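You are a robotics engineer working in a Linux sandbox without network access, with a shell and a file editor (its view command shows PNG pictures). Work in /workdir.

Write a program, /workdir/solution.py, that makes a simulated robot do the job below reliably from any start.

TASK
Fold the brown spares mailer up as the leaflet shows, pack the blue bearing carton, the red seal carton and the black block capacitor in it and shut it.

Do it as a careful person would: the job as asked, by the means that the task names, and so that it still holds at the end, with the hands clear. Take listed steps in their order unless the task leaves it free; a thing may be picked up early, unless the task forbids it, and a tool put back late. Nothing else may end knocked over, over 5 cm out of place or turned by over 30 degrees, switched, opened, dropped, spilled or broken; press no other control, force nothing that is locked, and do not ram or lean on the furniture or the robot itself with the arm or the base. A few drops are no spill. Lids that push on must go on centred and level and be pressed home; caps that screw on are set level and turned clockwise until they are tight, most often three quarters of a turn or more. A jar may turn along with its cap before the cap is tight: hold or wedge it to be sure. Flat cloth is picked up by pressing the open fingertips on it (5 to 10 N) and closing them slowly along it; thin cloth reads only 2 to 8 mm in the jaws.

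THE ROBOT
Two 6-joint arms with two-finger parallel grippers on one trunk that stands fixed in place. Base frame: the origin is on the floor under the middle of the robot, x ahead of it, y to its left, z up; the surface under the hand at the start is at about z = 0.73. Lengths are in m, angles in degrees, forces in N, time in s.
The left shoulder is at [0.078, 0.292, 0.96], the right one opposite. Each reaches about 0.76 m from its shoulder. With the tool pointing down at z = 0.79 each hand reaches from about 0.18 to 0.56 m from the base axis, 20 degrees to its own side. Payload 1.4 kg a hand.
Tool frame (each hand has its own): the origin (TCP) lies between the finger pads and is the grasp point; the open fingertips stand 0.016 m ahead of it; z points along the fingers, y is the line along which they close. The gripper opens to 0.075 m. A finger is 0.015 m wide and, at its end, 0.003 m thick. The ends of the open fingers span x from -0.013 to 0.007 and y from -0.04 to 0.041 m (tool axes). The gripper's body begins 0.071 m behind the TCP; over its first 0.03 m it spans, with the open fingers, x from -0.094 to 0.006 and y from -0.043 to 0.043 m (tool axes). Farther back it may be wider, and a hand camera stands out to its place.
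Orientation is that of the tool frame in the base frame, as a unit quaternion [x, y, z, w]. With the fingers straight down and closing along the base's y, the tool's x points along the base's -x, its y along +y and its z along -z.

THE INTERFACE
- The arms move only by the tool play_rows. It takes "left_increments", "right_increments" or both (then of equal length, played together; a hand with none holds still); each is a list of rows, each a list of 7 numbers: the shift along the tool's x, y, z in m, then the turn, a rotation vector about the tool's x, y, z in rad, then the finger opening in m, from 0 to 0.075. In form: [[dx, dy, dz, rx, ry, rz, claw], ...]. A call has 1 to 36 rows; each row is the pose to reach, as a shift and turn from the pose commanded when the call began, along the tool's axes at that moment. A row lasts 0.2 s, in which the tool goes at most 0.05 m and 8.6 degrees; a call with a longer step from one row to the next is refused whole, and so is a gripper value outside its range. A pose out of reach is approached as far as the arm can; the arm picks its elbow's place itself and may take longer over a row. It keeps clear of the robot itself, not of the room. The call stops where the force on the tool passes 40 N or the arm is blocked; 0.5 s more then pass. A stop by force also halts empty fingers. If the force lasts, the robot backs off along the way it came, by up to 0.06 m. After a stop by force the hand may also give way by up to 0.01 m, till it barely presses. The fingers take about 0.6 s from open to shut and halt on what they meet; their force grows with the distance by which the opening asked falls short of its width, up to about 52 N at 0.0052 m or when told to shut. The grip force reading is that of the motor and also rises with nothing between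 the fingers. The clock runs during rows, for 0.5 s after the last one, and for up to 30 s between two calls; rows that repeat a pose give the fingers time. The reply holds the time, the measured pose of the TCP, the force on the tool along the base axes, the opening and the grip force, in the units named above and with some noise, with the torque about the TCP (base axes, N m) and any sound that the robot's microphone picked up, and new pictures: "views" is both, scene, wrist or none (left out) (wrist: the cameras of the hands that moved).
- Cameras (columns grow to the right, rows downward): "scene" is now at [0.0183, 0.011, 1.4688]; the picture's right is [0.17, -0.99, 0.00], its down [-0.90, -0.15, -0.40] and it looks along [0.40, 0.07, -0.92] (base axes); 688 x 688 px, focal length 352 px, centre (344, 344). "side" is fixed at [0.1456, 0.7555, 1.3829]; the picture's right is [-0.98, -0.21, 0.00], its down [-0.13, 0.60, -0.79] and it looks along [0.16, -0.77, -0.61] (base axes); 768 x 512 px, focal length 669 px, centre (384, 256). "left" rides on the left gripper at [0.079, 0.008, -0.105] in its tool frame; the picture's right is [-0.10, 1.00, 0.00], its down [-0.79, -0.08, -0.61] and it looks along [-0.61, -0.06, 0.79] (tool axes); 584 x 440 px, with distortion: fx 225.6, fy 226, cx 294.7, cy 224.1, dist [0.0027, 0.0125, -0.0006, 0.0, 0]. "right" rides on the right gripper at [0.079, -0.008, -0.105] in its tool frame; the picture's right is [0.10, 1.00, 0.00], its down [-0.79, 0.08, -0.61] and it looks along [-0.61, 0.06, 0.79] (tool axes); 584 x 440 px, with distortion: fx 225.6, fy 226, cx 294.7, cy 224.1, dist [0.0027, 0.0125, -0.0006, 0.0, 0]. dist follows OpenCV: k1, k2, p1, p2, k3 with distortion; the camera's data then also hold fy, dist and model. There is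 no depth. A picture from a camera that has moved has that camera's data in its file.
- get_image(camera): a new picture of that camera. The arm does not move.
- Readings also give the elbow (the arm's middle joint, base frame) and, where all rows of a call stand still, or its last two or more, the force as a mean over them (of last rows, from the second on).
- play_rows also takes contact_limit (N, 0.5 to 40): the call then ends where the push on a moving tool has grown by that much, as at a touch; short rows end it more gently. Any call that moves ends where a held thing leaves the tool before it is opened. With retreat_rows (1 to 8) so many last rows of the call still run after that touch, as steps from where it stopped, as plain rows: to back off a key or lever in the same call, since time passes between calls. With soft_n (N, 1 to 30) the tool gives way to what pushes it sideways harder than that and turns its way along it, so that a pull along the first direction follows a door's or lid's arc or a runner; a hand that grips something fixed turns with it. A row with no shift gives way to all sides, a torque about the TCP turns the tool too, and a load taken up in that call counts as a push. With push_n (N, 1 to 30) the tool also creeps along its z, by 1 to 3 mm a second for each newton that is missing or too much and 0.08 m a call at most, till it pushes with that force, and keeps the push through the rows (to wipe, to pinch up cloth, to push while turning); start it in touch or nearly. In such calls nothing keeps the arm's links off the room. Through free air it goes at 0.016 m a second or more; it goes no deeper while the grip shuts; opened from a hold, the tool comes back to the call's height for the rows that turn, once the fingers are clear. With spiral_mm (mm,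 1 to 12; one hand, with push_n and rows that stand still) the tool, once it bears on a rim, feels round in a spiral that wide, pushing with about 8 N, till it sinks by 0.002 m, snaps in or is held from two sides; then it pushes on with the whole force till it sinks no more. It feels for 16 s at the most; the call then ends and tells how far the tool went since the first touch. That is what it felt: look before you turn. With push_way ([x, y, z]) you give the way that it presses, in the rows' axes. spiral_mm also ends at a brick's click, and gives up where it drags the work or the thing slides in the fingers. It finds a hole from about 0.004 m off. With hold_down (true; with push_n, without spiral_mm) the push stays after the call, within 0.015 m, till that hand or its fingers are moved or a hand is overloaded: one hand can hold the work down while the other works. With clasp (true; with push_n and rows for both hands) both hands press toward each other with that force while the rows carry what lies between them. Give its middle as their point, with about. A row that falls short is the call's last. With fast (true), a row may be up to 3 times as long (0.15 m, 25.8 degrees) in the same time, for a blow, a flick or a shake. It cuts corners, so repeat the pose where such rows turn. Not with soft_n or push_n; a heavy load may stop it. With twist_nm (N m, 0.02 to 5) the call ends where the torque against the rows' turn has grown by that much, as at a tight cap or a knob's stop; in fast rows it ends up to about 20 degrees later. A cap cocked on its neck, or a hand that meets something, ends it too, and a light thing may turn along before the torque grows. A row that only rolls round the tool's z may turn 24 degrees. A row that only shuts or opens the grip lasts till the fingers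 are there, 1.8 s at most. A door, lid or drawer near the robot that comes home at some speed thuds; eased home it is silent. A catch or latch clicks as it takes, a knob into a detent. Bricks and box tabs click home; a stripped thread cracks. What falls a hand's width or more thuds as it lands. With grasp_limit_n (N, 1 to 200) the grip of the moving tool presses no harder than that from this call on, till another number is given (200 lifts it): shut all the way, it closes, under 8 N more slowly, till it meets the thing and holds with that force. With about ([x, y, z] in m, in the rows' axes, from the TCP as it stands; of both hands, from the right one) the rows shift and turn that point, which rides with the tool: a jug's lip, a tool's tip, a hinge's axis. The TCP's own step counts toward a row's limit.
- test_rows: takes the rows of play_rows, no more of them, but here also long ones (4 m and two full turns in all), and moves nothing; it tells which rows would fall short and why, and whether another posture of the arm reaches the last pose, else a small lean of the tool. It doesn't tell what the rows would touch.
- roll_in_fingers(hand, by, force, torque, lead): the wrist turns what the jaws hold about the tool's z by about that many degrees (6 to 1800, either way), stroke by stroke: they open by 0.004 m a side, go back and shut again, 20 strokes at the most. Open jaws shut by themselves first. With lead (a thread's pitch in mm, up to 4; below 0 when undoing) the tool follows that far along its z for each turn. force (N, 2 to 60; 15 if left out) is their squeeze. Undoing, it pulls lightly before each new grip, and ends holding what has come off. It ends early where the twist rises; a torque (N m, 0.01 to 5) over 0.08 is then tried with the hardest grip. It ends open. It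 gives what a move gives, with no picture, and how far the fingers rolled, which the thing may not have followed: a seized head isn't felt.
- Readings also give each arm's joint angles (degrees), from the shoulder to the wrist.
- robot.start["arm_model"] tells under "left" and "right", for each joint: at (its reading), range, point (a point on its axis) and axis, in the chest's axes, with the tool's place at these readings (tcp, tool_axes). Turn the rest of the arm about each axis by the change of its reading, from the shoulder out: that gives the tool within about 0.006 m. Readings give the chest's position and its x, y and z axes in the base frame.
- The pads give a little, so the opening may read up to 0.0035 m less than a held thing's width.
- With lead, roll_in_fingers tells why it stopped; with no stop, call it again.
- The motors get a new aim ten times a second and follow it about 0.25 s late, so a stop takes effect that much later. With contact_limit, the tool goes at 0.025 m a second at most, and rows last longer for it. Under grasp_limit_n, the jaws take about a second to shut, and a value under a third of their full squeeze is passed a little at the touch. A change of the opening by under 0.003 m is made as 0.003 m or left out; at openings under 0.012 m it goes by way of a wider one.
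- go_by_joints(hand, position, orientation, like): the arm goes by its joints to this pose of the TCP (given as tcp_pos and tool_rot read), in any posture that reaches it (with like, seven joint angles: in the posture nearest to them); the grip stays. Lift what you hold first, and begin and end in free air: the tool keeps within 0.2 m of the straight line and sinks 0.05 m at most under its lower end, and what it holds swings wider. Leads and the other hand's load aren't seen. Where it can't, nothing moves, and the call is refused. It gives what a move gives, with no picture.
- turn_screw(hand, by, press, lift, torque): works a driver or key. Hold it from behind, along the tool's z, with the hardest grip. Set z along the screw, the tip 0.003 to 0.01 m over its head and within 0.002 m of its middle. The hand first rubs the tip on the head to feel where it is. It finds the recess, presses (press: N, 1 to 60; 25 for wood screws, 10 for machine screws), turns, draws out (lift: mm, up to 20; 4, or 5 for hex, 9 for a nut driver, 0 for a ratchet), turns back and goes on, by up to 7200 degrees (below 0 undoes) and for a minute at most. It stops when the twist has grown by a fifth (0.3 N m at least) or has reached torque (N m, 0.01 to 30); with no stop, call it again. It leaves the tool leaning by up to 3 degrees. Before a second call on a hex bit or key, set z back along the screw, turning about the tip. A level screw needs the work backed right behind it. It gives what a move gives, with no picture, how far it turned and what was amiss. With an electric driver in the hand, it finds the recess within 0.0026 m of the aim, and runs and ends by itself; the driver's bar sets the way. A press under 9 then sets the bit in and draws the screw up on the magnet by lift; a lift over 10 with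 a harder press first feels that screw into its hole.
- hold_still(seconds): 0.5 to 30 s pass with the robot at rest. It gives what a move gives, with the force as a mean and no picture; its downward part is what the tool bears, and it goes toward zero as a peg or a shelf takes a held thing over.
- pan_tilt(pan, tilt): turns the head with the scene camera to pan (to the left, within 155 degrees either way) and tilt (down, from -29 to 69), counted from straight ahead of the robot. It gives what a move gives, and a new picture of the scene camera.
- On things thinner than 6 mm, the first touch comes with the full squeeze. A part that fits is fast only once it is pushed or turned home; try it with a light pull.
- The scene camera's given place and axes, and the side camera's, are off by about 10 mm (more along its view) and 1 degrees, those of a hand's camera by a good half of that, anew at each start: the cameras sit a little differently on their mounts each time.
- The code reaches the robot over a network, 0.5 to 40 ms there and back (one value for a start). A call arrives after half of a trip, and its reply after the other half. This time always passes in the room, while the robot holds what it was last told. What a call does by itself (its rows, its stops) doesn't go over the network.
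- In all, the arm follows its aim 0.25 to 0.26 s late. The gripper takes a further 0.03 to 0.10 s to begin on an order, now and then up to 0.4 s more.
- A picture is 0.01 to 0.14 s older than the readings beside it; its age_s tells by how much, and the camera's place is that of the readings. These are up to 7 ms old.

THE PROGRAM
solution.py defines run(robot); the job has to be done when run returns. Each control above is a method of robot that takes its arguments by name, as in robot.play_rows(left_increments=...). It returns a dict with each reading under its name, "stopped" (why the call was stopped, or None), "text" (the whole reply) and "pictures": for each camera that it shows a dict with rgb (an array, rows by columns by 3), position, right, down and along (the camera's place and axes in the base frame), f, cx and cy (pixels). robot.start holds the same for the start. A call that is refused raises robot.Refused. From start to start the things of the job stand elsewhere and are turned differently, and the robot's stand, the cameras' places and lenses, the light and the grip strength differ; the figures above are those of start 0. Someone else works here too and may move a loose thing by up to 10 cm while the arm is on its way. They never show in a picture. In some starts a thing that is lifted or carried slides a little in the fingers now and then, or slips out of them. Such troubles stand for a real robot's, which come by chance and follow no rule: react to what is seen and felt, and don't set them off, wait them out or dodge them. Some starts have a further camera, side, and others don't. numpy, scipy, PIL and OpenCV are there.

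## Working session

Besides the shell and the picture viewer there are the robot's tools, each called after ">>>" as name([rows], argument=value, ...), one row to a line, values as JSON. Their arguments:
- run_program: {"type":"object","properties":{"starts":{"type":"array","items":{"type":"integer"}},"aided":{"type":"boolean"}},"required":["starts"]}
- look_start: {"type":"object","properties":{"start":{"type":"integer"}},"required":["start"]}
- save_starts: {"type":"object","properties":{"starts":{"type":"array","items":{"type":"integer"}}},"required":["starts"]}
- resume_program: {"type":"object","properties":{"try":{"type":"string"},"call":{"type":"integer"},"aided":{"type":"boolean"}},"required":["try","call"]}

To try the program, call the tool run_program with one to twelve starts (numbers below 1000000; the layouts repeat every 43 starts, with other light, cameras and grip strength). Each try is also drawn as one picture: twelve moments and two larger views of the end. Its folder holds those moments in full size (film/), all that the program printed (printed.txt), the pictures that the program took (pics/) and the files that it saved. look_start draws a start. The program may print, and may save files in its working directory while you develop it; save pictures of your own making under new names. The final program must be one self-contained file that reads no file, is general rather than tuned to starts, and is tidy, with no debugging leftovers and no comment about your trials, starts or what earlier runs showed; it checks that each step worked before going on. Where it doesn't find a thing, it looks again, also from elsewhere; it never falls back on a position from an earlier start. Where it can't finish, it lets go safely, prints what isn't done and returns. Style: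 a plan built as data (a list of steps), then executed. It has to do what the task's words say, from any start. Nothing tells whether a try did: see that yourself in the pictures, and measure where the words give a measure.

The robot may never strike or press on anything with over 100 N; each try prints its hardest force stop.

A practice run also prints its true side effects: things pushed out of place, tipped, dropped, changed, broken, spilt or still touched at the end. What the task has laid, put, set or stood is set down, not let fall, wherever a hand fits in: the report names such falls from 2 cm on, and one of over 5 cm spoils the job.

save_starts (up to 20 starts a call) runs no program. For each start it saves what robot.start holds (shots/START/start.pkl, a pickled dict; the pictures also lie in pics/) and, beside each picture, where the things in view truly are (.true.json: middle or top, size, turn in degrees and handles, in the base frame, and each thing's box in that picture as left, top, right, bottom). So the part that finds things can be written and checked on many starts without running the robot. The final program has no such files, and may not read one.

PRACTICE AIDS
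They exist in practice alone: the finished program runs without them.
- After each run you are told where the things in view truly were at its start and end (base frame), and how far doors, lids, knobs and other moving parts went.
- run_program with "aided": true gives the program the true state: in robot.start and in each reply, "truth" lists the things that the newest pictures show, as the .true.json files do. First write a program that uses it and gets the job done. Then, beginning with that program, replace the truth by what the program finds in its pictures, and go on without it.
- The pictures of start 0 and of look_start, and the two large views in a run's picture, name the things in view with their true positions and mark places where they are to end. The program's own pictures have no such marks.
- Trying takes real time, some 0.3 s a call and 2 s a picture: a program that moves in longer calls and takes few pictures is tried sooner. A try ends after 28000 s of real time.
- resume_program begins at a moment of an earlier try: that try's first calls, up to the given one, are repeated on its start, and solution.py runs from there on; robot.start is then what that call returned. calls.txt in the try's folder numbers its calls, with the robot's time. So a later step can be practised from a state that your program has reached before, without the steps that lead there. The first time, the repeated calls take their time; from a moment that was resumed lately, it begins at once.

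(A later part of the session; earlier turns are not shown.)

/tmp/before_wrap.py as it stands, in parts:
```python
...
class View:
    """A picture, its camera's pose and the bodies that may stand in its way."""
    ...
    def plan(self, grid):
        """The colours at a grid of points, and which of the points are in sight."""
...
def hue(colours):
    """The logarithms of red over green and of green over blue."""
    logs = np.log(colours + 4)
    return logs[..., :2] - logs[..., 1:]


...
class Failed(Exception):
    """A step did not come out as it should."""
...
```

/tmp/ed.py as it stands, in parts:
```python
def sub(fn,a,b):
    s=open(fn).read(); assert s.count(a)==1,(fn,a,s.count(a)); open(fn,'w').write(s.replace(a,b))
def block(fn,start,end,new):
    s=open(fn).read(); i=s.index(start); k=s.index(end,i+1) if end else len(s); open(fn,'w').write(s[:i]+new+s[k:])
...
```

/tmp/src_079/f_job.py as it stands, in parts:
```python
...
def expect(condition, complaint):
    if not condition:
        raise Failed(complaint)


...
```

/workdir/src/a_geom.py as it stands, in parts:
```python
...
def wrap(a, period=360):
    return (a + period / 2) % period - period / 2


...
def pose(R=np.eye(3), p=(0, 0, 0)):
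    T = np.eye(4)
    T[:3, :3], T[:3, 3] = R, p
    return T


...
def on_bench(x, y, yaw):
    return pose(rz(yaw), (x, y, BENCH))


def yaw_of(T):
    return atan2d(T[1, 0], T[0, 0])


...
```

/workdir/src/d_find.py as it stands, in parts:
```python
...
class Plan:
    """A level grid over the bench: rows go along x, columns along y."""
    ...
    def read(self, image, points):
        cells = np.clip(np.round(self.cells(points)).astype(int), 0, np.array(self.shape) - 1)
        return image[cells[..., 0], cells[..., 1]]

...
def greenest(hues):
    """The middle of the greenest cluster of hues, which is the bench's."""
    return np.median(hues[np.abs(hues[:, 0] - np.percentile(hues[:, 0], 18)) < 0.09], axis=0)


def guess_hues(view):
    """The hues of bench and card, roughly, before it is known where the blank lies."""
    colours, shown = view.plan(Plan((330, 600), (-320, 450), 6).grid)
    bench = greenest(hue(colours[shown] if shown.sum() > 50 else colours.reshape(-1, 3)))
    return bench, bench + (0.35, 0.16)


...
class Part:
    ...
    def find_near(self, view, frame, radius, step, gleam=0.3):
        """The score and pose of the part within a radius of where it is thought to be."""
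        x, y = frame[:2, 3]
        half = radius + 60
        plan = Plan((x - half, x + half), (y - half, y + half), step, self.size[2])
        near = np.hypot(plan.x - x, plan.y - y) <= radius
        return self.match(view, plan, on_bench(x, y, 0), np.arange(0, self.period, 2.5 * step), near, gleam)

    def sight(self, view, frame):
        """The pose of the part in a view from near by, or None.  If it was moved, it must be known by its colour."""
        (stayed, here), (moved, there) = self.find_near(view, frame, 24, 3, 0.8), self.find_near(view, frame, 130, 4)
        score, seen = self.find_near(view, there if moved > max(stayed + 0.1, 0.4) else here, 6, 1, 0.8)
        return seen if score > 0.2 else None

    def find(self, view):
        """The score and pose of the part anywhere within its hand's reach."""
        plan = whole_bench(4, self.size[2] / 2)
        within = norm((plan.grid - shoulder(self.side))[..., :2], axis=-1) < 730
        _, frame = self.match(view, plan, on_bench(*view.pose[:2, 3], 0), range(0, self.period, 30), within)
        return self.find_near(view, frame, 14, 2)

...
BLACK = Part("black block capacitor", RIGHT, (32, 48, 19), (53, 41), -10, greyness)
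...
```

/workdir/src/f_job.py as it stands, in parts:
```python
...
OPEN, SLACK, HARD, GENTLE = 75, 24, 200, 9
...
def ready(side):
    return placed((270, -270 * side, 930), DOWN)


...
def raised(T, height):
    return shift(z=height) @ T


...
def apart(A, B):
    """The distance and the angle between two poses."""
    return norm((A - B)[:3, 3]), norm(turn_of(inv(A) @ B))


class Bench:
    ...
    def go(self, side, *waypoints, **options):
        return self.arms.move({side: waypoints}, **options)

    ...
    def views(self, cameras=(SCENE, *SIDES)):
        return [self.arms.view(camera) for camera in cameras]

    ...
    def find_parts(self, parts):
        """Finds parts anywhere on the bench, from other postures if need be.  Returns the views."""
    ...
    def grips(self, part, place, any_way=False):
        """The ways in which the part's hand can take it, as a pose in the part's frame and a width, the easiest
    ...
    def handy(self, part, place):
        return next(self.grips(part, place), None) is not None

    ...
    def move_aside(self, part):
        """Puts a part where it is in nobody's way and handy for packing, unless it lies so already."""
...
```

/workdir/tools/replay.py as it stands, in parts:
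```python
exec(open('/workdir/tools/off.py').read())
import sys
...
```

View /tmp/m262.png

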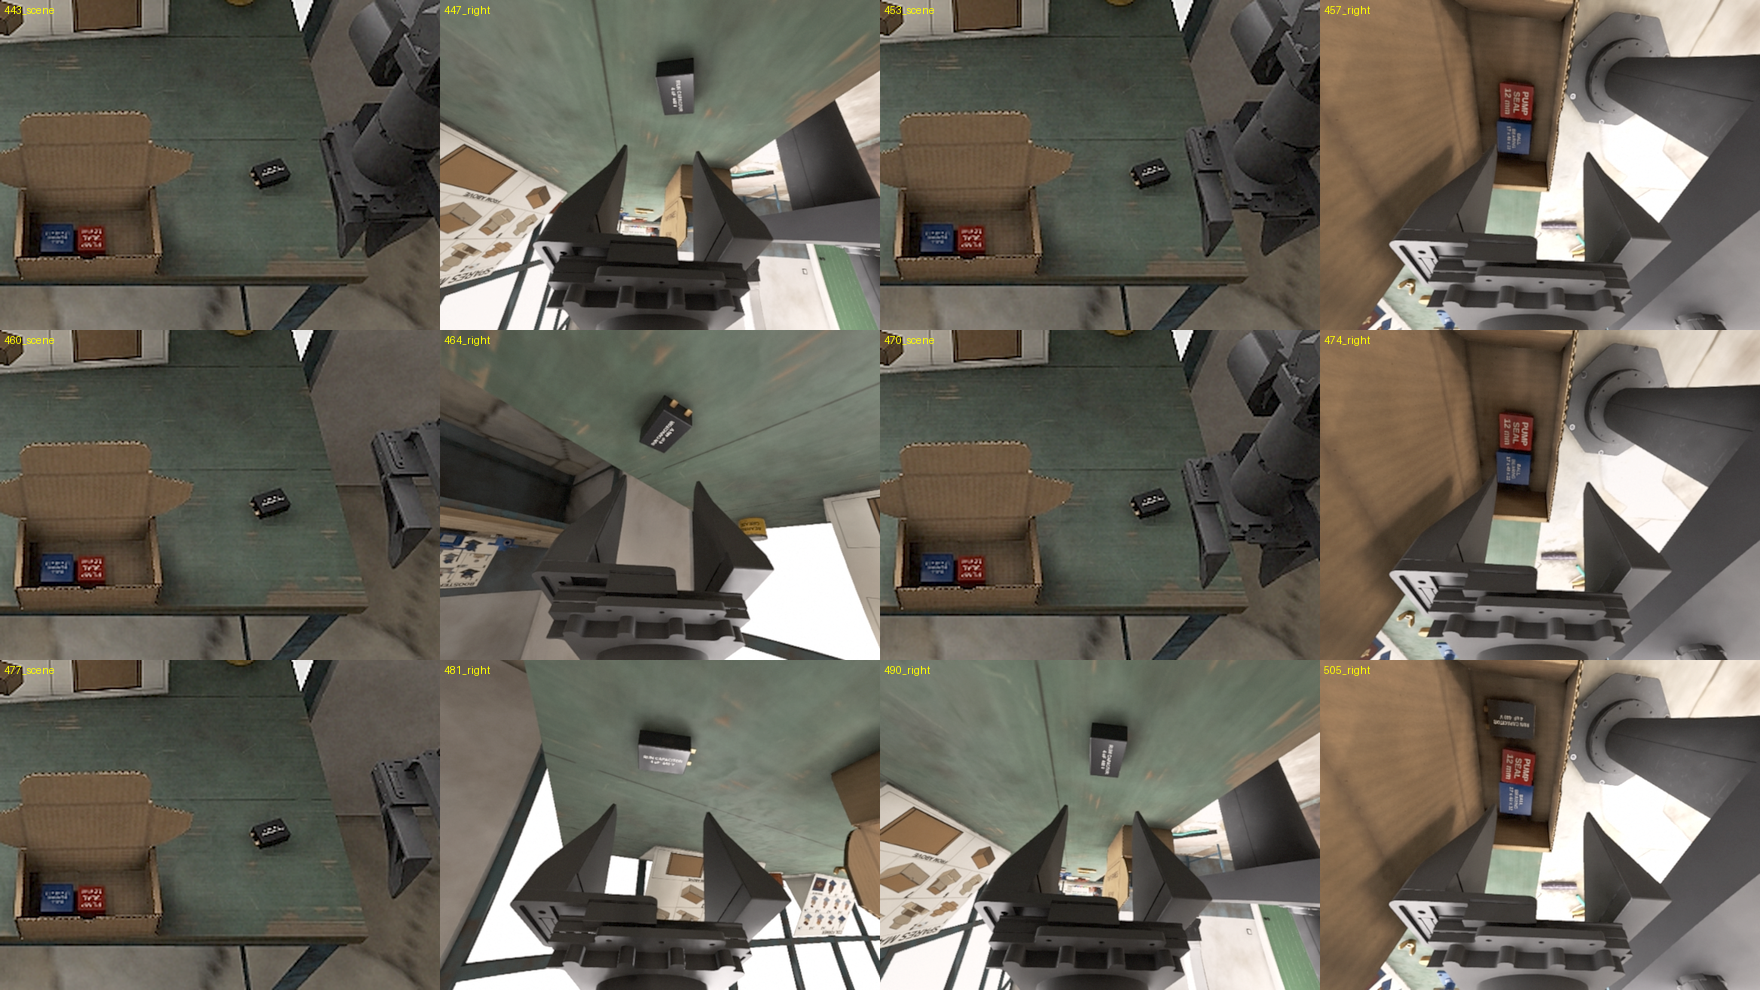

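```bash
cd /workdir && cat tools/ed.py; cat build.sh; ls src; sed -n '/def obstacles/,/def grips/p;/def room/,/def goal/p' solution.py; grep -n "def take" -A32 src/*.py | head -70; grep -n "def put_in" -A10 src/*.py
```

```text
def sub(fn,a,b):
    s=open(fn).read(); assert s.count(a)==1,(fn,a,s.count(a)); open(fn,'w').write(s.replace(a,b))
def block(fn,start,end,new):
    s=open(fn).read(); i=s.index(start); k=s.index(end,i+1) if end else len(s); open(fn,'w').write(s[:i]+new+s[k:])
A,B,C,D,E,F,G,H=['/workdir/src/'+n+'.py' for n in ('a_geom','b_model','c_vision','d_find','e_arms','f_job','g_fold','h_plan')]
K='/workdir/dev/hook.py'
#!/bin/bash
# build.sh            -> final solution.py
# build.sh dev [file] -> solution.py with the dev hook and an optional settings file
cd /workdir
python - "$@" <<'P'
import sys,glob
s='\n\n'.join(open(f).read().rstrip()+'\n' for f in sorted(glob.glob('src/*.py')))
if len(sys.argv)>1:
    s+=open('dev/hook.py').read()
    for a in sys.argv[2:]: s+='\n'+(open(a).read() if a.endswith('.py') else a)+'\n'
compile(s,'solution.py','exec'); open('solution.py','w').write(s)
P
a_geom.py
b_model.py
c_vision.py
d_find.py
e_arms.py
f_job.py
g_fold.py
h_plan.py
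    def obstacles(self, but=None):
        """The bodies that stand on the bench, each with its pose and the gap to keep from it."""
        return [(part.solid, T, 7) for part, T in self.places.items() if part is not but] + walls(self.frame, self.angles)

    def grips(self, part, place, any_way=False):
    def room(self, part):
        """Where on the bench a part is out of the way of all that happens to the blank."""
        plan, frames = self.plan, self.drag_path() + [on_bench(x, 0, -90) for x in (310, 350, 385)]
        swept = [shape for frame in frames for shape in footprint(frame)] + [np.array(oblong(345, 445, -320, 320))]
        return ~plan.mask(swept, 50) & (-part.side * plan.y > 205) & (np.hypot(plan.x - 60, plan.y + 300 * part.side) < 560)

    def ways_aside(self, part, grip):
        """Places where a part is in nobody's way and handy for packing, the best first, each with the way there."""
        side, plan, start = part.side, self.plan, self.places[part]
        others = plan.mask([other.footprint(T) for other, T in self.places.items() if other is not part])
        crowding = np.maximum(60 - plan.distance(~self.clear), 0) * 2 + np.maximum(80 - plan.distance(others), 0) * 2
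        cost = (np.hypot(plan.x - start[0, 3], plan.y - start[1, 3]) * 0.1 + crowding + 2 * plan.distance(self.room(part))
                + np.maximum(np.abs(np.hypot(plan.x - 60, plan.y + 300 * side) - 410) - 110, 0))

        def takeable(place):
            """The other parts that can be taken while this one lies at a place: squarely, if their turn has been."""
            self.places[part] = place
            parts = {other for other, T in self.places.items() if other is not part
                     and next(self.grips(other, T, any_way=PARTS.index(other) > PARTS.index(part)), None)}
            self.places[part] = start
            return parts

        before = takeable(shift(x=-1000))
        for i, turned in product(np.argsort(cost, axis=None)[:900:6], (0, 45, -45, 90, -90)):
            x, y = plan.x.flat[i], plan.y.flat[i]
            place = on_bench(x, y, atan2d(y + 300 * side, x - 60) - atan2d(*-grip[1::-1, 0]) + turned)
            way = [raised(between(start, place, share) @ grip, 35) for share in np.linspace(0, 1, 5)]
            if (self.free(side, place @ grip, OPEN, self.obstacles(part)) and self.handy(part, place)
                    and self.free_way(side, way[1:] + [raised(place @ grip, 70), ready(side)], OPEN, walls(self.frame, self.angles))
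                    and takeable(place) >= before):
                yield place, way

    def move_aside(self, part):
        """Puts a part where it is in nobody's way and handy for packing, unless it lies so already."""
        side = part.side
        out_of_the_way = self.plan.read(self.plan.distance(self.room(part)), self.places[part][:3, 3]) < 12
        if out_of_the_way and self.handy(part, self.places[part]):
            return
        grip = self.take(part, any_way=True)
        place, way = next(self.ways_aside(part, grip), (self.places[part], []))
        self.carry(part, *way, raised(place @ grip, 10), speed=120)
        self.places[part] = place
        self.go(side, place @ grip, speed=25, contact_limit=4, may_stop=True)
        self.go(side, self.arms.opening(side) + SLACK)
        self.go(side, raised(place @ grip, 70), ready(side))
        expect(way, f"there is no room for the {part.name}")

    # ---- squaring the blank

    def goal(self):
src/f_job.py:215:    def take(self, part, any_way=False):
src/f_job.py-216-        """Picks a part up, looking for it from just above or, where glare hides it, from afar.  Returns the grip."""
src/f_job.py-217-        side, confirmed = part.side, False
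src/f_job.py-218-        for _ in range(4):
src/f_job.py-219-            place = self.places[part]
src/f_job.py-220-            grip, width = next(self.grips(part, place, any_way), (None, 0))
src/f_job.py-221-            expect(width, f"the {part.name} lies where the hand cannot take it")
src/f_job.py-222-            self.go(side, (raised(place @ grip, 70), width + SLACK), dwell=2)
src/f_job.py-223-            seen = part.sight(*self.views([side]), place)
src/f_job.py-224-            if seen is None and confirmed:
src/f_job.py-225-                break
src/f_job.py-226-            if seen is None:
src/f_job.py-227-                self.go(side, ready(side))
src/f_job.py-228-                self.find_parts([part])
src/f_job.py-229-                confirmed = apart(place, self.places[part])[0] < 10
src/f_job.py-230-                continue
src/f_job.py-231-            turned = wrap(yaw_of(seen) - yaw_of(place), part.period)
src/f_job.py-232-            self.places[part] = on_bench(*seen[:2, 3], yaw_of(place) + turned)
src/f_job.py-233-            if apart(place, seen)[0] < 15 and abs(turned) < 12:
src/f_job.py-234-                break
src/f_job.py-235-        else:
src/f_job.py-236-            raise Failed(f"the {part.name} is not where it was seen")
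src/f_job.py-237-        T = self.places[part] @ grip
src/f_job.py-238-        self.settle(side, raised(T, 32), width + SLACK)
src/f_job.py-239-        down = self.go(side, raised(self.arms.aim(side), -32), speed=25, contact_limit=6, may_stop=True)
src/f_job.py-240-        opening = self.close(side, GENTLE) if down or self.arms.tool(side)[2, 3] < T[2, 3] + 4 else 0
src/f_job.py-241-        if not any(-4 < opening - size < 4 + 3 * any_way for size in (width, part.size[2])):
src/f_job.py-242-            self.go(side, width + SLACK)
src/f_job.py-243-            self.go(side, raised(T, 70))
src/f_job.py-244-            raise Failed(f"the hand missed the {part.name}")
src/f_job.py-245-        return grip
src/f_job.py-246-
src/f_job.py-247-    def carry(self, part, *waypoints, **options):
--
src/f_job.py:267:        def takeable(place):
src/f_job.py-268-            """The other parts that can be taken while this one lies at a place: squarely, if their turn has been."""
src/f_job.py-269-            self.places[part] = place
src/f_job.py-270-            parts = {other for other, T in self.places.items() if other is not part
src/f_job.py-271-                     and next(self.grips(other, T, any_way=PARTS.index(other) > PARTS.index(part)), None)}
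src/f_job.py-272-            self.places[part] = start
src/f_job.py-273-            return parts
src/f_job.py-274-
src/f_job.py-275-        before = takeable(shift(x=-1000))
src/f_job.py-276-        for i, turned in product(np.argsort(cost, axis=None)[:900:6], (0, 45, -45, 90, -90)):
src/f_job.py-277-            x, y = plan.x.flat[i], plan.y.flat[i]
src/f_job.py-278-            place = on_bench(x, y, atan2d(y + 300 * side, x - 60) - atan2d(*-grip[1::-1, 0]) + turned)
src/f_job.py-279-            way = [raised(between(start, place, share) @ grip, 35) for share in np.linspace(0, 1, 5)]
src/f_job.py-280-            if (self.free(side, place @ grip, OPEN, self.obstacles(part)) and self.handy(part, place)
src/f_job.py-281-                    and self.free_way(side, way[1:] + [raised(place @ grip, 70), ready(side)], OPEN, walls(self.frame, self.angles))
src/f_job.py-282-                    and takeable(place) >= before):
src/f_job.py-283-                yield place, way
src/f_job.py-284-
src/f_job.py-285-    def move_aside(self, part):
src/f_job.py-286-        """Puts a part where it is in nobody's way and handy for packing, unless it lies so already."""
src/f_job.py-287-        side = part.side
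src/f_job.py-288-        out_of_the_way = self.plan.read(self.plan.distance(self.room(part)), self.places[part][:3, 3]) < 12
src/f_job.py-289-        if out_of_the_way and self.handy(part, self.places[part]):
src/f_job.py-290-            return
src/f_job.py-291-        grip = self.take(part, any_way=True)
src/f_job.py-292-        place, way = next(self.ways_aside(part, grip), (self.places[part], []))
src/f_job.py-293-        self.carry(part, *way, raised(place @ grip, 10), speed=120)
src/f_job.py-294-        self.places[part] = place
src/f_job.py-295-        self.go(side, place @ grip, speed=25, contact_limit=4, may_stop=True)
src/f_job.py-296-        self.go(side, self.arms.opening(side) + SLACK)
src/f_job.py-297-        self.go(side, raised(place @ grip, 70), ready(side))
src/f_job.py-298-        expect(way, f"there is no room for the {part.name}")
src/f_job.py-299-
--
src/g_fold.py:124:    def take_front(self, side):
src/g_fold.py-125-        """A hand takes the front wall, from the other one or as it has sprung back, and holds the blank down by it."""
src/g_fold.py:428:    def put_in(self, part):
src/g_fold.py-429-        """Sets a part down on the box's floor, which the hand feels while it still holds the part."""
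src/g_fold.py-430-        side = part.side
src/g_fold.py-431-        if not self.handy(part, self.places[part]):
src/g_fold.py-432-            self.move_aside(part)
src/g_fold.py-433-        grip = self.take(part)
src/g_fold.py-434-        R = ry(part.lean) @ rx(PACK_TILT) @ leaning(side)
src/g_fold.py-435-        height = CARD + grip[2, 3] + 16 * grip[2, 2] + part.size[0] / 2 * sind(abs(part.lean))
src/g_fold.py-436-        entry, slot = part.slots
src/g_fold.py-437-
src/g_fold.py-438-        def way(*points):
```

```bash
cd /workdir && cat tools/off.py | head -70; sed -n '/^class Part/,/^def greyness/p' solution.py; grep -n "^BLACK\|^RED\|^BLUE\|^PARTS\|^GRIP_TILTS\|PACK_TILT =\|^SLACK\|^LOOKOUTS" -A1 solution.py; cat dev/hook.py | head -80
```

```text
import glob,sys,json,time
_src='\n\n'.join(open(f).read() for f in sorted(glob.glob('/workdir/src/*.py')))+open('/workdir/dev/hook.py').read()
exec(compile(_src,'src','exec'))
def overlay(v,fit=None,S=2,crop=None,k=0):
    im=cv2.resize(((v.rgb/255.)**.7*255).astype('uint8'),None,fx=S,fy=S,interpolation=cv2.INTER_CUBIC)
    if fit:
        o=fit.outlines[k]; w=fit.weights[sum(len(x.owner) for x in fit.outlines[:k]):]
        for p,k,c in zip(o.pixels,w,o.on_card): cv2.circle(im,tuple(int(x) for x in np.round(((p+.5)*S-.5)*8)),8,((0,255,255) if c else (0,255,0)) if k>.3 else (255,0,0),-1,shift=3)
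    if crop: im=im[int(crop[1]*S):int(crop[3]*S),int(crop[0]*S):int(crop[2]*S)]
    return im
def save(ims,cols,fn='/tmp/a.png'):
    ims=list(ims); h=max(i.shape[0] for i in ims); w=max(i.shape[1] for i in ims); ims=[np.pad(i,((0,h-i.shape[0]),(0,w-i.shape[1]),(0,0))) for i in ims]; ims+=[ims[0]*0]*(-len(ims)%cols)
    cv2.imwrite(fn,np.vstack([np.hstack(ims[k:k+cols]) for k in range(0,len(ims),cols)])[...,::-1])
def job_of(run,step='end'): return undump(f'/workdir/runs/{run}/state_{step if step=="end" else "%02d"%step}.pkl')[0]
def looks(run): return [(int(f[-7:-4]),undump(f)) for f in sorted(glob.glob(f'/workdir/runs/{run}/look_*.pkl'))]
def gaps(job,side,T,opening,angles,skip=(),lim=6):
    """near panels: signed gap of panel points to the arm's solids"""
    out={}
    for n,P in unfold(angles).items():
        if n in skip: continue
        p=PANELS[n]; xs=np.mgrid[p.outline[:,0].min():p.outline[:,0].max()+1:3,p.outline[:,1].min():p.outline[:,1].max()+1:3].reshape(2,-1).T
        xs=np.c_[xs,np.zeros(len(xs))]; xs=xs[(xs@p.solid.planes[:,:3].T+p.solid.planes[:,3]).max(1)<=0.01]; xs=np.vstack([xs,p.rim[:,0]])
        pts=apply(job.frame@P,xs); g=[s.gap(Q,pts)-1.5 for s,Q in arm_solids(side,T,opening)]
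        if min(g)<lim: out[short(n)]=(round(min(g)),int(np.argmin(g)))
    return out
def logof(run): return pickle.load(open(f'/workdir/runs/{run}/log.pkl','rb'))
def dense(n,step=4):
    p=PANELS[n]; xs=np.mgrid[p.outline[:,0].min():p.outline[:,0].max()+1:step,p.outline[:,1].min():p.outline[:,1].max()+1:step].reshape(2,-1).T
    xs=np.c_[xs,np.zeros(len(xs))]; xs=xs[(xs@p.solid.planes[:,:3].T+p.solid.planes[:,3]).max(1)<=0.01]; return np.vstack([xs,p.rim[:,0]])
DENSE={n:dense(n,8) for n in PANELS}
def cloud(angles,names,frame=WORK): return np.vstack([apply(frame@P,DENSE[n]) for n,P in unfold(angles,names).items()])
def clear(side,T,opening,pts,skip=()): return min(s.gap(Q,pts) for i,(s,Q) in enumerate(arm_solids(side,T,opening)[:12]) if i not in skip)-1.5
def floor_gap(side,T,opening,skip=(0,3)): return min(apply(Q,s.corners)[:,2].min() for i,(s,Q) in enumerate(arm_solids(side,T,opening)[:12]) if i not in skip)-BENCH
def show(run,a,b,step):
    j=job_of(run,step); F=j.frame
    for n,nm,kw,r in logof(run):
        if nm=='play_rows' and a<=n<=b:
            j.arms.reply=r; o=f'{n} '
            for g in SIDES:
                if HAND[g]+'_increments' in kw: o+=f"{HAND[g][0]}{np.round(apply(inv(F),apply(j.arms.tool(g),TIP))).astype(int).tolist()} o{j.arms.opening(g):.1f} g{j.arms.squeeze(g):.0f} F{np.round(F[:3,:3].T@j.arms.force(g)).astype(int).tolist()} "
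            print(o.replace(', ',','))
def wshow(run,a,b,step):
    j=job_of(run,step)
    for n,nm,kw,r in logof(run):
        if nm=='play_rows' and a<=n<=b:
            j.arms.reply=r; o=f'{n} '
            for g in SIDES:
                if HAND[g]+'_increments' in kw: o+=f"{HAND[g][0]}{np.round(apply(j.arms.tool(g),TIP)-(0,0,BENCH)).astype(int).tolist()} o{j.arms.opening(g):.1f} g{j.arms.squeeze(g):.0f} F{np.round(j.arms.force(g)).astype(int).tolist()} "
            print(o.replace(', ',','))
def view_of(run,pic,step='end',opening=62):
    j=job_of(run,step); d=json.load(open(f'/workdir/runs/{run}/pics/{pic}.json')); d['rgb']=cv2.imread(f'/workdir/runs/{run}/pics/{pic}.png')[...,::-1]
    v=View(d); side=LEFT if 'left' in pic else RIGHT; o=[w for w in looks(run)[0][1]['views'] if w.camera==side][0]
    v.camera=side; v.reading=v.given@inv(inv(o.reading)@o.given); c=j.arms.calibration; v.pose=c.camera(side,v.given,v.reading)
    v.blockers=[(BEAM,np.eye(4))]+arm_solids(side,c.true_tool(side,v.reading),opening,False); v.bench,v.card=j.arms.hues[side]; return v
class Part:
    """One of the things to pack: its size (it is held across the first), where it goes into the box and where it
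    comes to lie there, clear of the lid's wings."""

    def __init__(self, name, side, size, slots, lean, likeness):
        self.name, self.side, self.size, self.slots, self.lean, self.likeness = name, side, size, slots, lean, likeness
        self.solid = Solid(block((-size[0] / 2, size[0] / 2), (-size[1] / 2, size[1] / 2), (0, size[2])))
        self.period = 90 if size[0] == size[1] else 180

    def footprint(self, frame):
        return apply(frame, self.solid.corners[[0, 2, 6, 4]])

    def match(self, view, plan, around, yaws, allowed, gleam=0.3):
        """`gleam` tells how much a pale colour counts, as a top has that mirrors the light."""
        colours, shown = view.plan(plan.grid)
        hues, bench, card = np.moveaxis(hue(colours) - view.bench, -1, 0), view.benchness(colours), view.cardness(colours)
        like = np.maximum(self.likeness(*hues), gleam * greyness(*hues, 0.3) * (1 - np.maximum(bench, card)))
        ground = np.maximum(bench, 0.7 * np.maximum(card, 1 - like)) - 0.7 * like
        return plan.best(like, ground, shown,
                         lambda yaw: [shadow(self.solid, around @ pose(rz(yaw)), view, self.size[2]) - around[:2, 3]],
                         yaws, 9, allowed)

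    def find_near(self, view, frame, radius, step, gleam=0.3):
        """The score and pose of the part within a radius of where it is thought to be."""
        x, y = frame[:2, 3]
        half = radius + 60
        plan = Plan((x - half, x + half), (y - half, y + half), step, self.size[2])
        near = np.hypot(plan.x - x, plan.y - y) <= radius
        return self.match(view, plan, on_bench(x, y, 0), np.arange(0, self.period, 2.5 * step), near, gleam)

    def sight(self, view, frame):
        """The pose of the part in a view from near by, or None.  If it was moved, it must be known by its colour."""
        (stayed, here), (moved, there) = self.find_near(view, frame, 24, 3, 0.8), self.find_near(view, frame, 130, 4)
        score, seen = self.find_near(view, there if moved > max(stayed + 0.1, 0.4) else here, 6, 1, 0.8)
        return seen if score > 0.2 else None

    def find(self, view):
        """The score and pose of the part anywhere within its hand's reach."""
        plan = whole_bench(4, self.size[2] / 2)
        within = norm((plan.grid - shoulder(self.side))[..., :2], axis=-1) < 730
        _, frame = self.match(view, plan, on_bench(*view.pose[:2, 3], 0), range(0, self.period, 30), within)
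        return self.find_near(view, frame, 14, 2)

    def search(self, views):
        """The score and pose of the part, where the views have their say on each other's best guesses."""
        guesses = [self.find(view)[1] for view in views]
        checks = [[self.find_near(view, guess, 14, 2) for view in views] for guess in guesses]
        return max(max(checks, key=lambda check: sum(max(score, 0) ** 2 for score, _ in check)), key=lambda pair: pair[0])


def greyness(red, blue, within=0.09):
743:BLUE = Part("blue bearing carton", LEFT, (44, 44, 17), (-42, -42), 7, blueness)
744:RED = Part("red seal carton", LEFT, (38, 38, 20), (9, 5), 0, redness)
745:BLACK = Part("black block capacitor", RIGHT, (32, 48, 19), (53, 41), -10, greyness)
746:PARTS = (BLUE, RED, BLACK)
747-
--
959:LOOKOUTS = (((270, 330, 970), 0.55), ((250, 130, 975), 0.5), ((420, 250, 945), 0.38))
960-TOUCHES = [(side * x, y) for side in SIDES for x, y in ((193, 0), (125, 0), (55, 0), (60, -83), (60, 83), (55, 170), (45, 240))]


# ======================================================== dev hook
import pickle, sys, time, io, traceback
np.set_printoptions(precision=1, suppress=True, linewidth=200, legacy="1.25")
_G = globals()
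def _known():
    K = {id(v): ('g', k) for k, v in _G.items() if isinstance(v, (type, Part)) and getattr(v, '__module__', None) == Part.__module__}
    for i, s in enumerate(_SOLIDS): K[id(s)] = ('s', i)
    return K
_SOLIDS = [BEAM, LIMB, *PALM, *CAMERA_MOUNT, *WRIST, *FINGER[-1], *FINGER[1]]
def dump(obj, fn, robot=None):
    K = _known(); K[id(robot)] = ('r', 0) if robot is not None else None
    class P(pickle.Pickler):
        def persistent_id(s, o): return K.get(id(o))
    with open(fn, 'wb') as f: P(f).dump(obj)
def undump(fn, robot=None):
    class U(pickle.Unpickler):
        def persistent_load(s, p): return _G[p[1]] if p[0] == 'g' else _SOLIDS[p[1]] if p[0] == 's' else robot
    return U(open(fn, 'rb')).load()
_vi = View.__init__
def _vinit(s, pic): _vi(s, pic); s.raw = np.asarray(pic['rgb'], np.uint8)
View.__init__ = _vinit
View.__getstate__ = lambda s: {k: v for k, v in s.__dict__.items() if k != 'rgb'}
def _vset(s, d): s.floor = 0; s.__dict__.update(d); s.rgb = cv2.GaussianBlur(s.raw.astype(np.float32), (0, 0), 0.6)
View.__setstate__ = _vset
def short(n):
    if isinstance(n, tuple): return ''.join(w[0] for w in n[0].split()) + 'LR'[n[1] > 0]
    return n
def tname(n):
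    if isinstance(n, tuple): return HAND[n[1]] + ' ' + {'wing': 'lid wing', 'outer': 'outer wall', 'top': 'wall top', 'inner': 'inner wall'}.get(n[0], n[0])
    return {'front': 'front wall', 'back': 'back wall', 'tuck': 'tuck flap'}.get(n, n)
class Spy:
    def __init__(s, robot): s.r = robot; s.n = 0; s.truth = {}; s.fresh = {}; s.Refused = robot.Refused; s.start = robot.start; s.note(robot.start); s.log = []
    def note(s, r):
        if 'truth' in r and r.get('pictures'):
            for t in r['truth']:
                n = t['name'].replace('brown spares mailer', 'm'); s.truth[n] = t; s.fresh[n] = getattr(s, 'moves', 0)
    def __getattr__(s, name):
        if name in ('moves',): return 0
        f = getattr(s.r, name)
        def call(**kw):
            try: r = f(**kw)
            except s.Refused as e: print(f'   [{s.n}] REFUSED', name, str(e)[:150]); raise
            s.n += 1
            if name != 'get_image': s.moves += 1
            s.note(r); s.log.append((s.n, name, kw, {k: v for k, v in r.items() if k not in ('pictures', 'text', 'truth')}))
            for k, v in r.items():
                if 'out of reach' in k: print(f'   [{s.n}] REACH', k[:5], str(v)[:110])
            if r.get('stopped') and 'as much as' not in r['stopped'] and 'left the tool' not in r['stopped']: print(f'   [{s.n}] STOP', r['stopped'][11:72])
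            if r.get('heard') and 'click' not in r['heard']: print(f'   [{s.n}] heard', r['heard'])
            return r
        return call
    def now(s): return {n: t for n, t in s.truth.items() if s.fresh[n] == s.moves}
def true_angles(job): T = job.arms.robot.now(); return {n: T['m ' + tname(n)]['now'] for n in PANELS if 'm ' + tname(n) in T}
def state(job):
    T = job.arms.robot.now(); A = true_angles(job); m = T.get('m')
    out = f'{job.frame[0,3]:.0f},{job.frame[1,3]:.0f},{yaw_of(job.frame):.0f}'
    if m: out += f'/{m["centre"][0]*1e3:.0f},{m["centre"][1]*1e3:.0f},{m["yaw"]:.0f}' + (f',t{m["tilt"]}' if m.get('tilt') else '')
    for n, a in job.angles.items():
        if n in getattr(job, 'creases', ()) or abs(a - A.get(n, a)) > 5: out += f' {short(n)}{a:.0f}' + (f'/{A[n]:.0f}' if n in A else '')
    return out
def peek(job, tag=''):
    job.arms.robot.get_image(camera='scene'); print('    ', tag, state(job))
def _note(job, tag):
    if not NOTES(job.stepno): return
    spy = job.arms.robot; [spy.get_image(camera=c) for c in NOTECAMS]; A = true_angles(job); m = spy.now().get('m', {}); old = getattr(job, '_old', {}); job._old = {**old, **A}
    hands = ' '.join(f'{HAND[g][0]}{job.arms.opening(g):.1f}' + str(np.round(job.frame[:3, :3].T @ job.arms.force(g)).astype(int).tolist()).replace(' ', '') for g in SIDES if norm(job.arms.force(g)) > 3 or 0.5 < job.arms.opening(g) < 70)
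    print(f'   [{spy.n}] {tag}:', *(f'{short(n)}{a:.0f}' for n, a in A.items() if abs(a - old.get(n, 0)) > (1 if n in ('back', 'front') else 3)), f't{m["tilt"]}' if m.get('tilt') else '', hands)
Job.note = _note
NOTES = lambda i: True
_locate = Job.locate
def _spylocate(job, creases=(), *a, **k):
    job.creases = dict(creases); out = _locate(job, creases, *a, **k); job._old = {**getattr(job, '_old', {}), **true_angles(job)}; job.seen = state(job)
    if CHEAT:
        A = true_angles(job); m = job.arms.robot.now().get('m'); job.angles.update(A)
        if m and hasattr(job, 'gauge'):
            T = job.gauge @ on_bench(m['centre'][0] * 1e3, m['centre'][1] * 1e3, m['yaw']); d = apart(T, job.frame)
            if d[0] > 4 or d[1] > 2.5: print('   frame off', np.round(d, 1), '-> truth'); job.frame = T
    return out
```

```bash
cd /workdir && sed -n '/^class View/,/def project/p' solution.py; sed -n '/^def guess_hues/,/^def find_blank/p' solution.py; sed -n '/    def views/,/    def free(/p' solution.py; sed -n '/    def view(/,/^def ready/p' solution.py; cat runs/124_start262/pics/447_right.json
```

```text
class View:
    """A picture, its camera's pose and the bodies that may stand in its way."""

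    def __init__(self, picture):
        self.rgb = cv2.GaussianBlur(np.asarray(picture["rgb"], np.float32), (0, 0), 0.6)
        self.given = pose(np.column_stack([picture[k] for k in ("right", "down", "along")]),
                          np.multiply(picture["position"], 1000))
        self.given[:3, :3] = Rotation.from_matrix(self.given[:3, :3]).as_matrix()
        self.pose = self.given
        self.focal = np.array([picture["f"], picture.get("fy", picture["f"])])
        self.centre = np.array([picture["cx"], picture["cy"]]) - 0.5
        self.dist = np.array(picture.get("dist", np.zeros(5)), float)
        self.blockers = []
        self.bench = self.card = np.zeros(2)

    def project(self, points, camera=None):
def guess_hues(view):
    """The hues of bench and card, roughly, before it is known where the blank lies."""
    colours, shown = view.plan(Plan((330, 600), (-320, 450), 6).grid)
    bench = greenest(hue(colours[shown] if shown.sum() > 50 else colours.reshape(-1, 3)))
    return bench, bench + (0.35, 0.16)


def measure_hues(views, frame):
    """The hues of bench and card in views of a flat blank whose place is known."""
    plan = Plan(*[(c - 300, c + 300) for c in frame[:2, 3]], 6)
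    outside = plan.distance(plan.mask(footprint(frame)))
    inside = plan.distance(outside > 0) > 10
    looks = [view.plan(plan.grid) for view in views]
    around, card = (np.vstack([hue(colours[shown & where]) for colours, shown in looks])
                    for where in ((outside > 15) & (outside < 70), inside))
    return greenest(around), np.median(card, axis=0)


def find_blank(view):
    def views(self, cameras=(SCENE, *SIDES)):
        return [self.arms.view(camera) for camera in cameras]

    def free(self, side, T, opening, things=()):
    def view(self, camera):
        view = View(self.robot.get_image(camera=CAMERAS[camera])["pictures"][CAMERAS[camera]])
        view.camera, view.reading = camera, None if camera == SCENE else self.reading(camera)
        view.pose = self.calibration.camera(camera, view.given, view.reading)
        view.blockers = [(BEAM, np.eye(4))] + [body for side in SIDES for body in
                                               arm_solids(side, self.tool(side), self.opening(side), side != camera)]
        if camera not in self.hues:
            self.hues[camera] = guess_hues(view)
        view.bench, view.card = self.hues[camera]
        return view


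# ---------------------------------------------------------------- the job

WORK, SWING = on_bench(385, 0, -90), on_bench(310, 0, -90)
MIDDLE = np.array([0, 55.0, 0])
DOWN = axes(-UP, np.array([-1.0, 0, 0]))
OPEN, SLACK, HARD, GENTLE = 75, 24, 200, 9
PACK_TILT, GRIP_TILTS = 30, (30, 15, 0, 38, 45, -15, -30, 52, -40)
OPEN_BOX = {"front": 90, "back": 90,
            **{(name, side): 90 for name in ("front ear", "back ear", "outer", "top", "inner") for side in SIDES}}
LOOKOUTS = (((270, 330, 970), 0.55), ((250, 130, 975), 0.5), ((420, 250, 945), 0.38))
TOUCHES = [(side * x, y) for side in SIDES for x, y in ((193, 0), (125, 0), (55, 0), (60, -83), (60, 83), (55, 170), (45, 240))]
CALIBRATION_POSES = (((150, -40, 150), 0, (0, 0, 0)), ((170, 0, 130), 0, (0, 0, 90)), ((100, -50, 100), 0, (30, 0, 90)),
                     ((130, 40, 110), 0, (52, 25, 0)), ((200, 0, 80), 0, (52, 0, 0)), ((130, 14, 100), 38, (0, 0, 0)),
                     ((70, 50, 130), 0, (70, 0, 90)), ((110, -70, 100), 0, (32, 0, 60)))


def ready(side):
{"position": [0.5225, -0.3918, 0.8743], "right": [-0.9896, -0.1258, -0.0699], "down": [-0.1148, 0.3964, 0.9108], "along": [-0.0868, 0.9094, -0.4068], "f": 225.6, "cx": 294.7, "cy": 224.1, "fy": 226.0, "dist": [0.0027, 0.0125, -0.0006, 0.0, 0], "model": "radial", "age_s": 0.024}
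```

```bash
cd /workdir && cat > /tmp/t262.py <<'EOF'
exec(open('/workdir/tools/off.py').read())
def load(run,pic):
    d=json.load(open(f'/workdir/runs/{run}/pics/{pic}.json')); d['rgb']=cv2.imread(f'/workdir/runs/{run}/pics/{pic}.png')[...,::-1]
    v=View(d); v.bench,v.card=guess_hues(v); return v
run='124_start262'
for pic in ('443_scene','460_scene','477_scene','462_right','479_right'):
    v=load(run,pic); s,T=BLACK.find(v); print(pic,round(s,2),T[:2,3],round(yaw_of(T)))
v=load(run,'443_scene'); s,T0=BLACK.find(v)
ims=[]
for pic in ('447_right','464_right','481_right'):
    v=load(run,pic)
    colours,shown=v.plan(Plan((T0[0,3]-90,T0[0,3]+90),(T0[1,3]-90,T0[1,3]+90),3).grid); v.bench=greenest(hue(colours[shown])); v.card=v.bench+(0.35,0.16)
    a=BLACK.find_near(v,T0,24,3,0.8); b=BLACK.find_near(v,T0,130,4); S=BLACK.sight(v,T0)
    print(pic,v.pose[:3,3],'stay',round(a[0],2),a[1][:2,3],round(yaw_of(a[1])),'moved',round(b[0],2),b[1][:2,3],round(yaw_of(b[1])),'sight',None if S is None else (S[:2,3],round(yaw_of(S))))
EOF
python3 /tmp/t262.py
```

```text
443_scene 0.66 [ 518. -288.] 20
460_scene 0.64 [ 518. -288.] 20
477_scene 0.66 [ 518. -288.] 20
462_right 0.67 [ 526. -288.] 20
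479_right 0.66 [ 526. -288.] 20
447_right [ 522.5 -391.8  874.3] stay 0.75 [ 503. -276.] 7 moved 0.71 [ 504. -278.] 10 sight (array([ 502., -275.]), 15)
464_right [ 406.1 -177.9  868.2] stay 0.77 [ 518. -270.] 22 moved 0.75 [ 516. -270.] 20 sight (array([ 517., -269.]), 15)
481_right [ 382.  -312.9  870.2] stay 0.71 [ 512. -267.] 15 moved 0.75 [ 512. -266.] 20 sight (array([ 513., -264.]), 15)
```

```bash
cd /workdir && cp -r src /tmp/src_v1 && python3 - <<'EOF'
exec(open('/workdir/tools/ed.py').read())
block(F,'    def take(self, part, any_way=False):','        T = self.places[part] @ grip\n','''    def reach_for(self, part, any_way=False):
        """Brings the hand over a part, looking for it from just above or, where glare hides it, from afar.
        Returns the grip and its width, or None if the hand cannot take the part as it lies."""
        side, confirmed = part.side, False
        for _ in range(4):
            place = self.places[part]
            grip, width = next(self.grips(part, place, any_way), (None, 0))
            if grip is None:
                return None
            self.go(side, (raised(place @ grip, 70), width + SLACK), dwell=2)
            seen = part.sight(*self.views([side]), place)
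            if seen is None and confirmed:
                return grip, width
            if seen is None:
                self.go(side, ready(side))
                self.find_parts([part])
                confirmed = apart(place, self.places[part])[0] < 10
                continue
            turned = wrap(yaw_of(seen) - yaw_of(place), part.period)
            self.places[part] = on_bench(*seen[:2, 3], yaw_of(place) + turned)
            if apart(place, seen)[0] < 15 and abs(turned) < 12:
                return grip, width
        raise Failed(f"the {part.name} is not where it was seen")

    def take(self, part, any_way=False):
        """Picks a part up, after laying it handier if it is to be packed and cannot be taken so.  Returns the grip."""
        side, hold = part.side, self.reach_for(part, any_way)
        if hold is None and not any_way:
            self.go(side, ready(side))
            self.move_aside(part)
            hold = self.reach_for(part)
        expect(hold, f"the {part.name} lies where the hand cannot take it")
        grip, width = hold
''')
sub(G,'''        if not self.handy(part, self.places[part]):
            self.move_aside(part)
        grip = self.take(part)
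''','''        grip = self.take(part)
''')
EOF
sed -n '/^def expect/,/^def sag/p' src/*.py; sed -n '/    def go(/,/    def settle/p' src/f_job.py; sed -n '80,200p' dev/hook.py | grep -n "take\|move_aside\|put_in"; ./build.sh dev "VERBOSE=lambda i: False"; diff <(cat /tmp/src_v1/*.py) <(cat src/*.py)
```

```text
def expect(condition, complaint):
    if not condition:
        raise Failed(complaint)


def sag(side, q):
    def go(self, side, *waypoints, **options):
        return self.arms.move({side: waypoints}, **options)

    def settle(self, side, T, opening):
1156,1157c1156,1158
<     def take(self, part, any_way=False):
<         """Picks a part up, looking for it from just above or, where glare hides it, from afar.  Returns the grip."""
---
>     def reach_for(self, part, any_way=False):
>         """Brings the hand over a part, looking for it from just above or, where glare hides it, from afar.
>         Returns the grip and its width, or None if the hand cannot take the part as it lies."""
1162c1163,1164
<             expect(width, f"the {part.name} lies where the hand cannot take it")
---
>             if grip is None:
>                 return None
1166c1168
<                 break
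---
>                 return grip, width
1175,1177c1177,1188
<                 break
<         else:
<             raise Failed(f"the {part.name} is not where it was seen")
---
>                 return grip, width
>         raise Failed(f"the {part.name} is not where it was seen")
> 
>     def take(self, part, any_way=False):
>         """Picks a part up, after laying it handier if it is to be packed and cannot be taken so.  Returns the grip."""
>         side, hold = part.side, self.reach_for(part, any_way)
>         if hold is None and not any_way:
>             self.go(side, ready(side))
>             self.move_aside(part)
>             hold = self.reach_for(part)
>         expect(hold, f"the {part.name} lies where the hand cannot take it")
>         grip, width = hold
1736,1737d1746
<         if not self.handy(part, self.places[part]):
<             self.move_aside(part)
```

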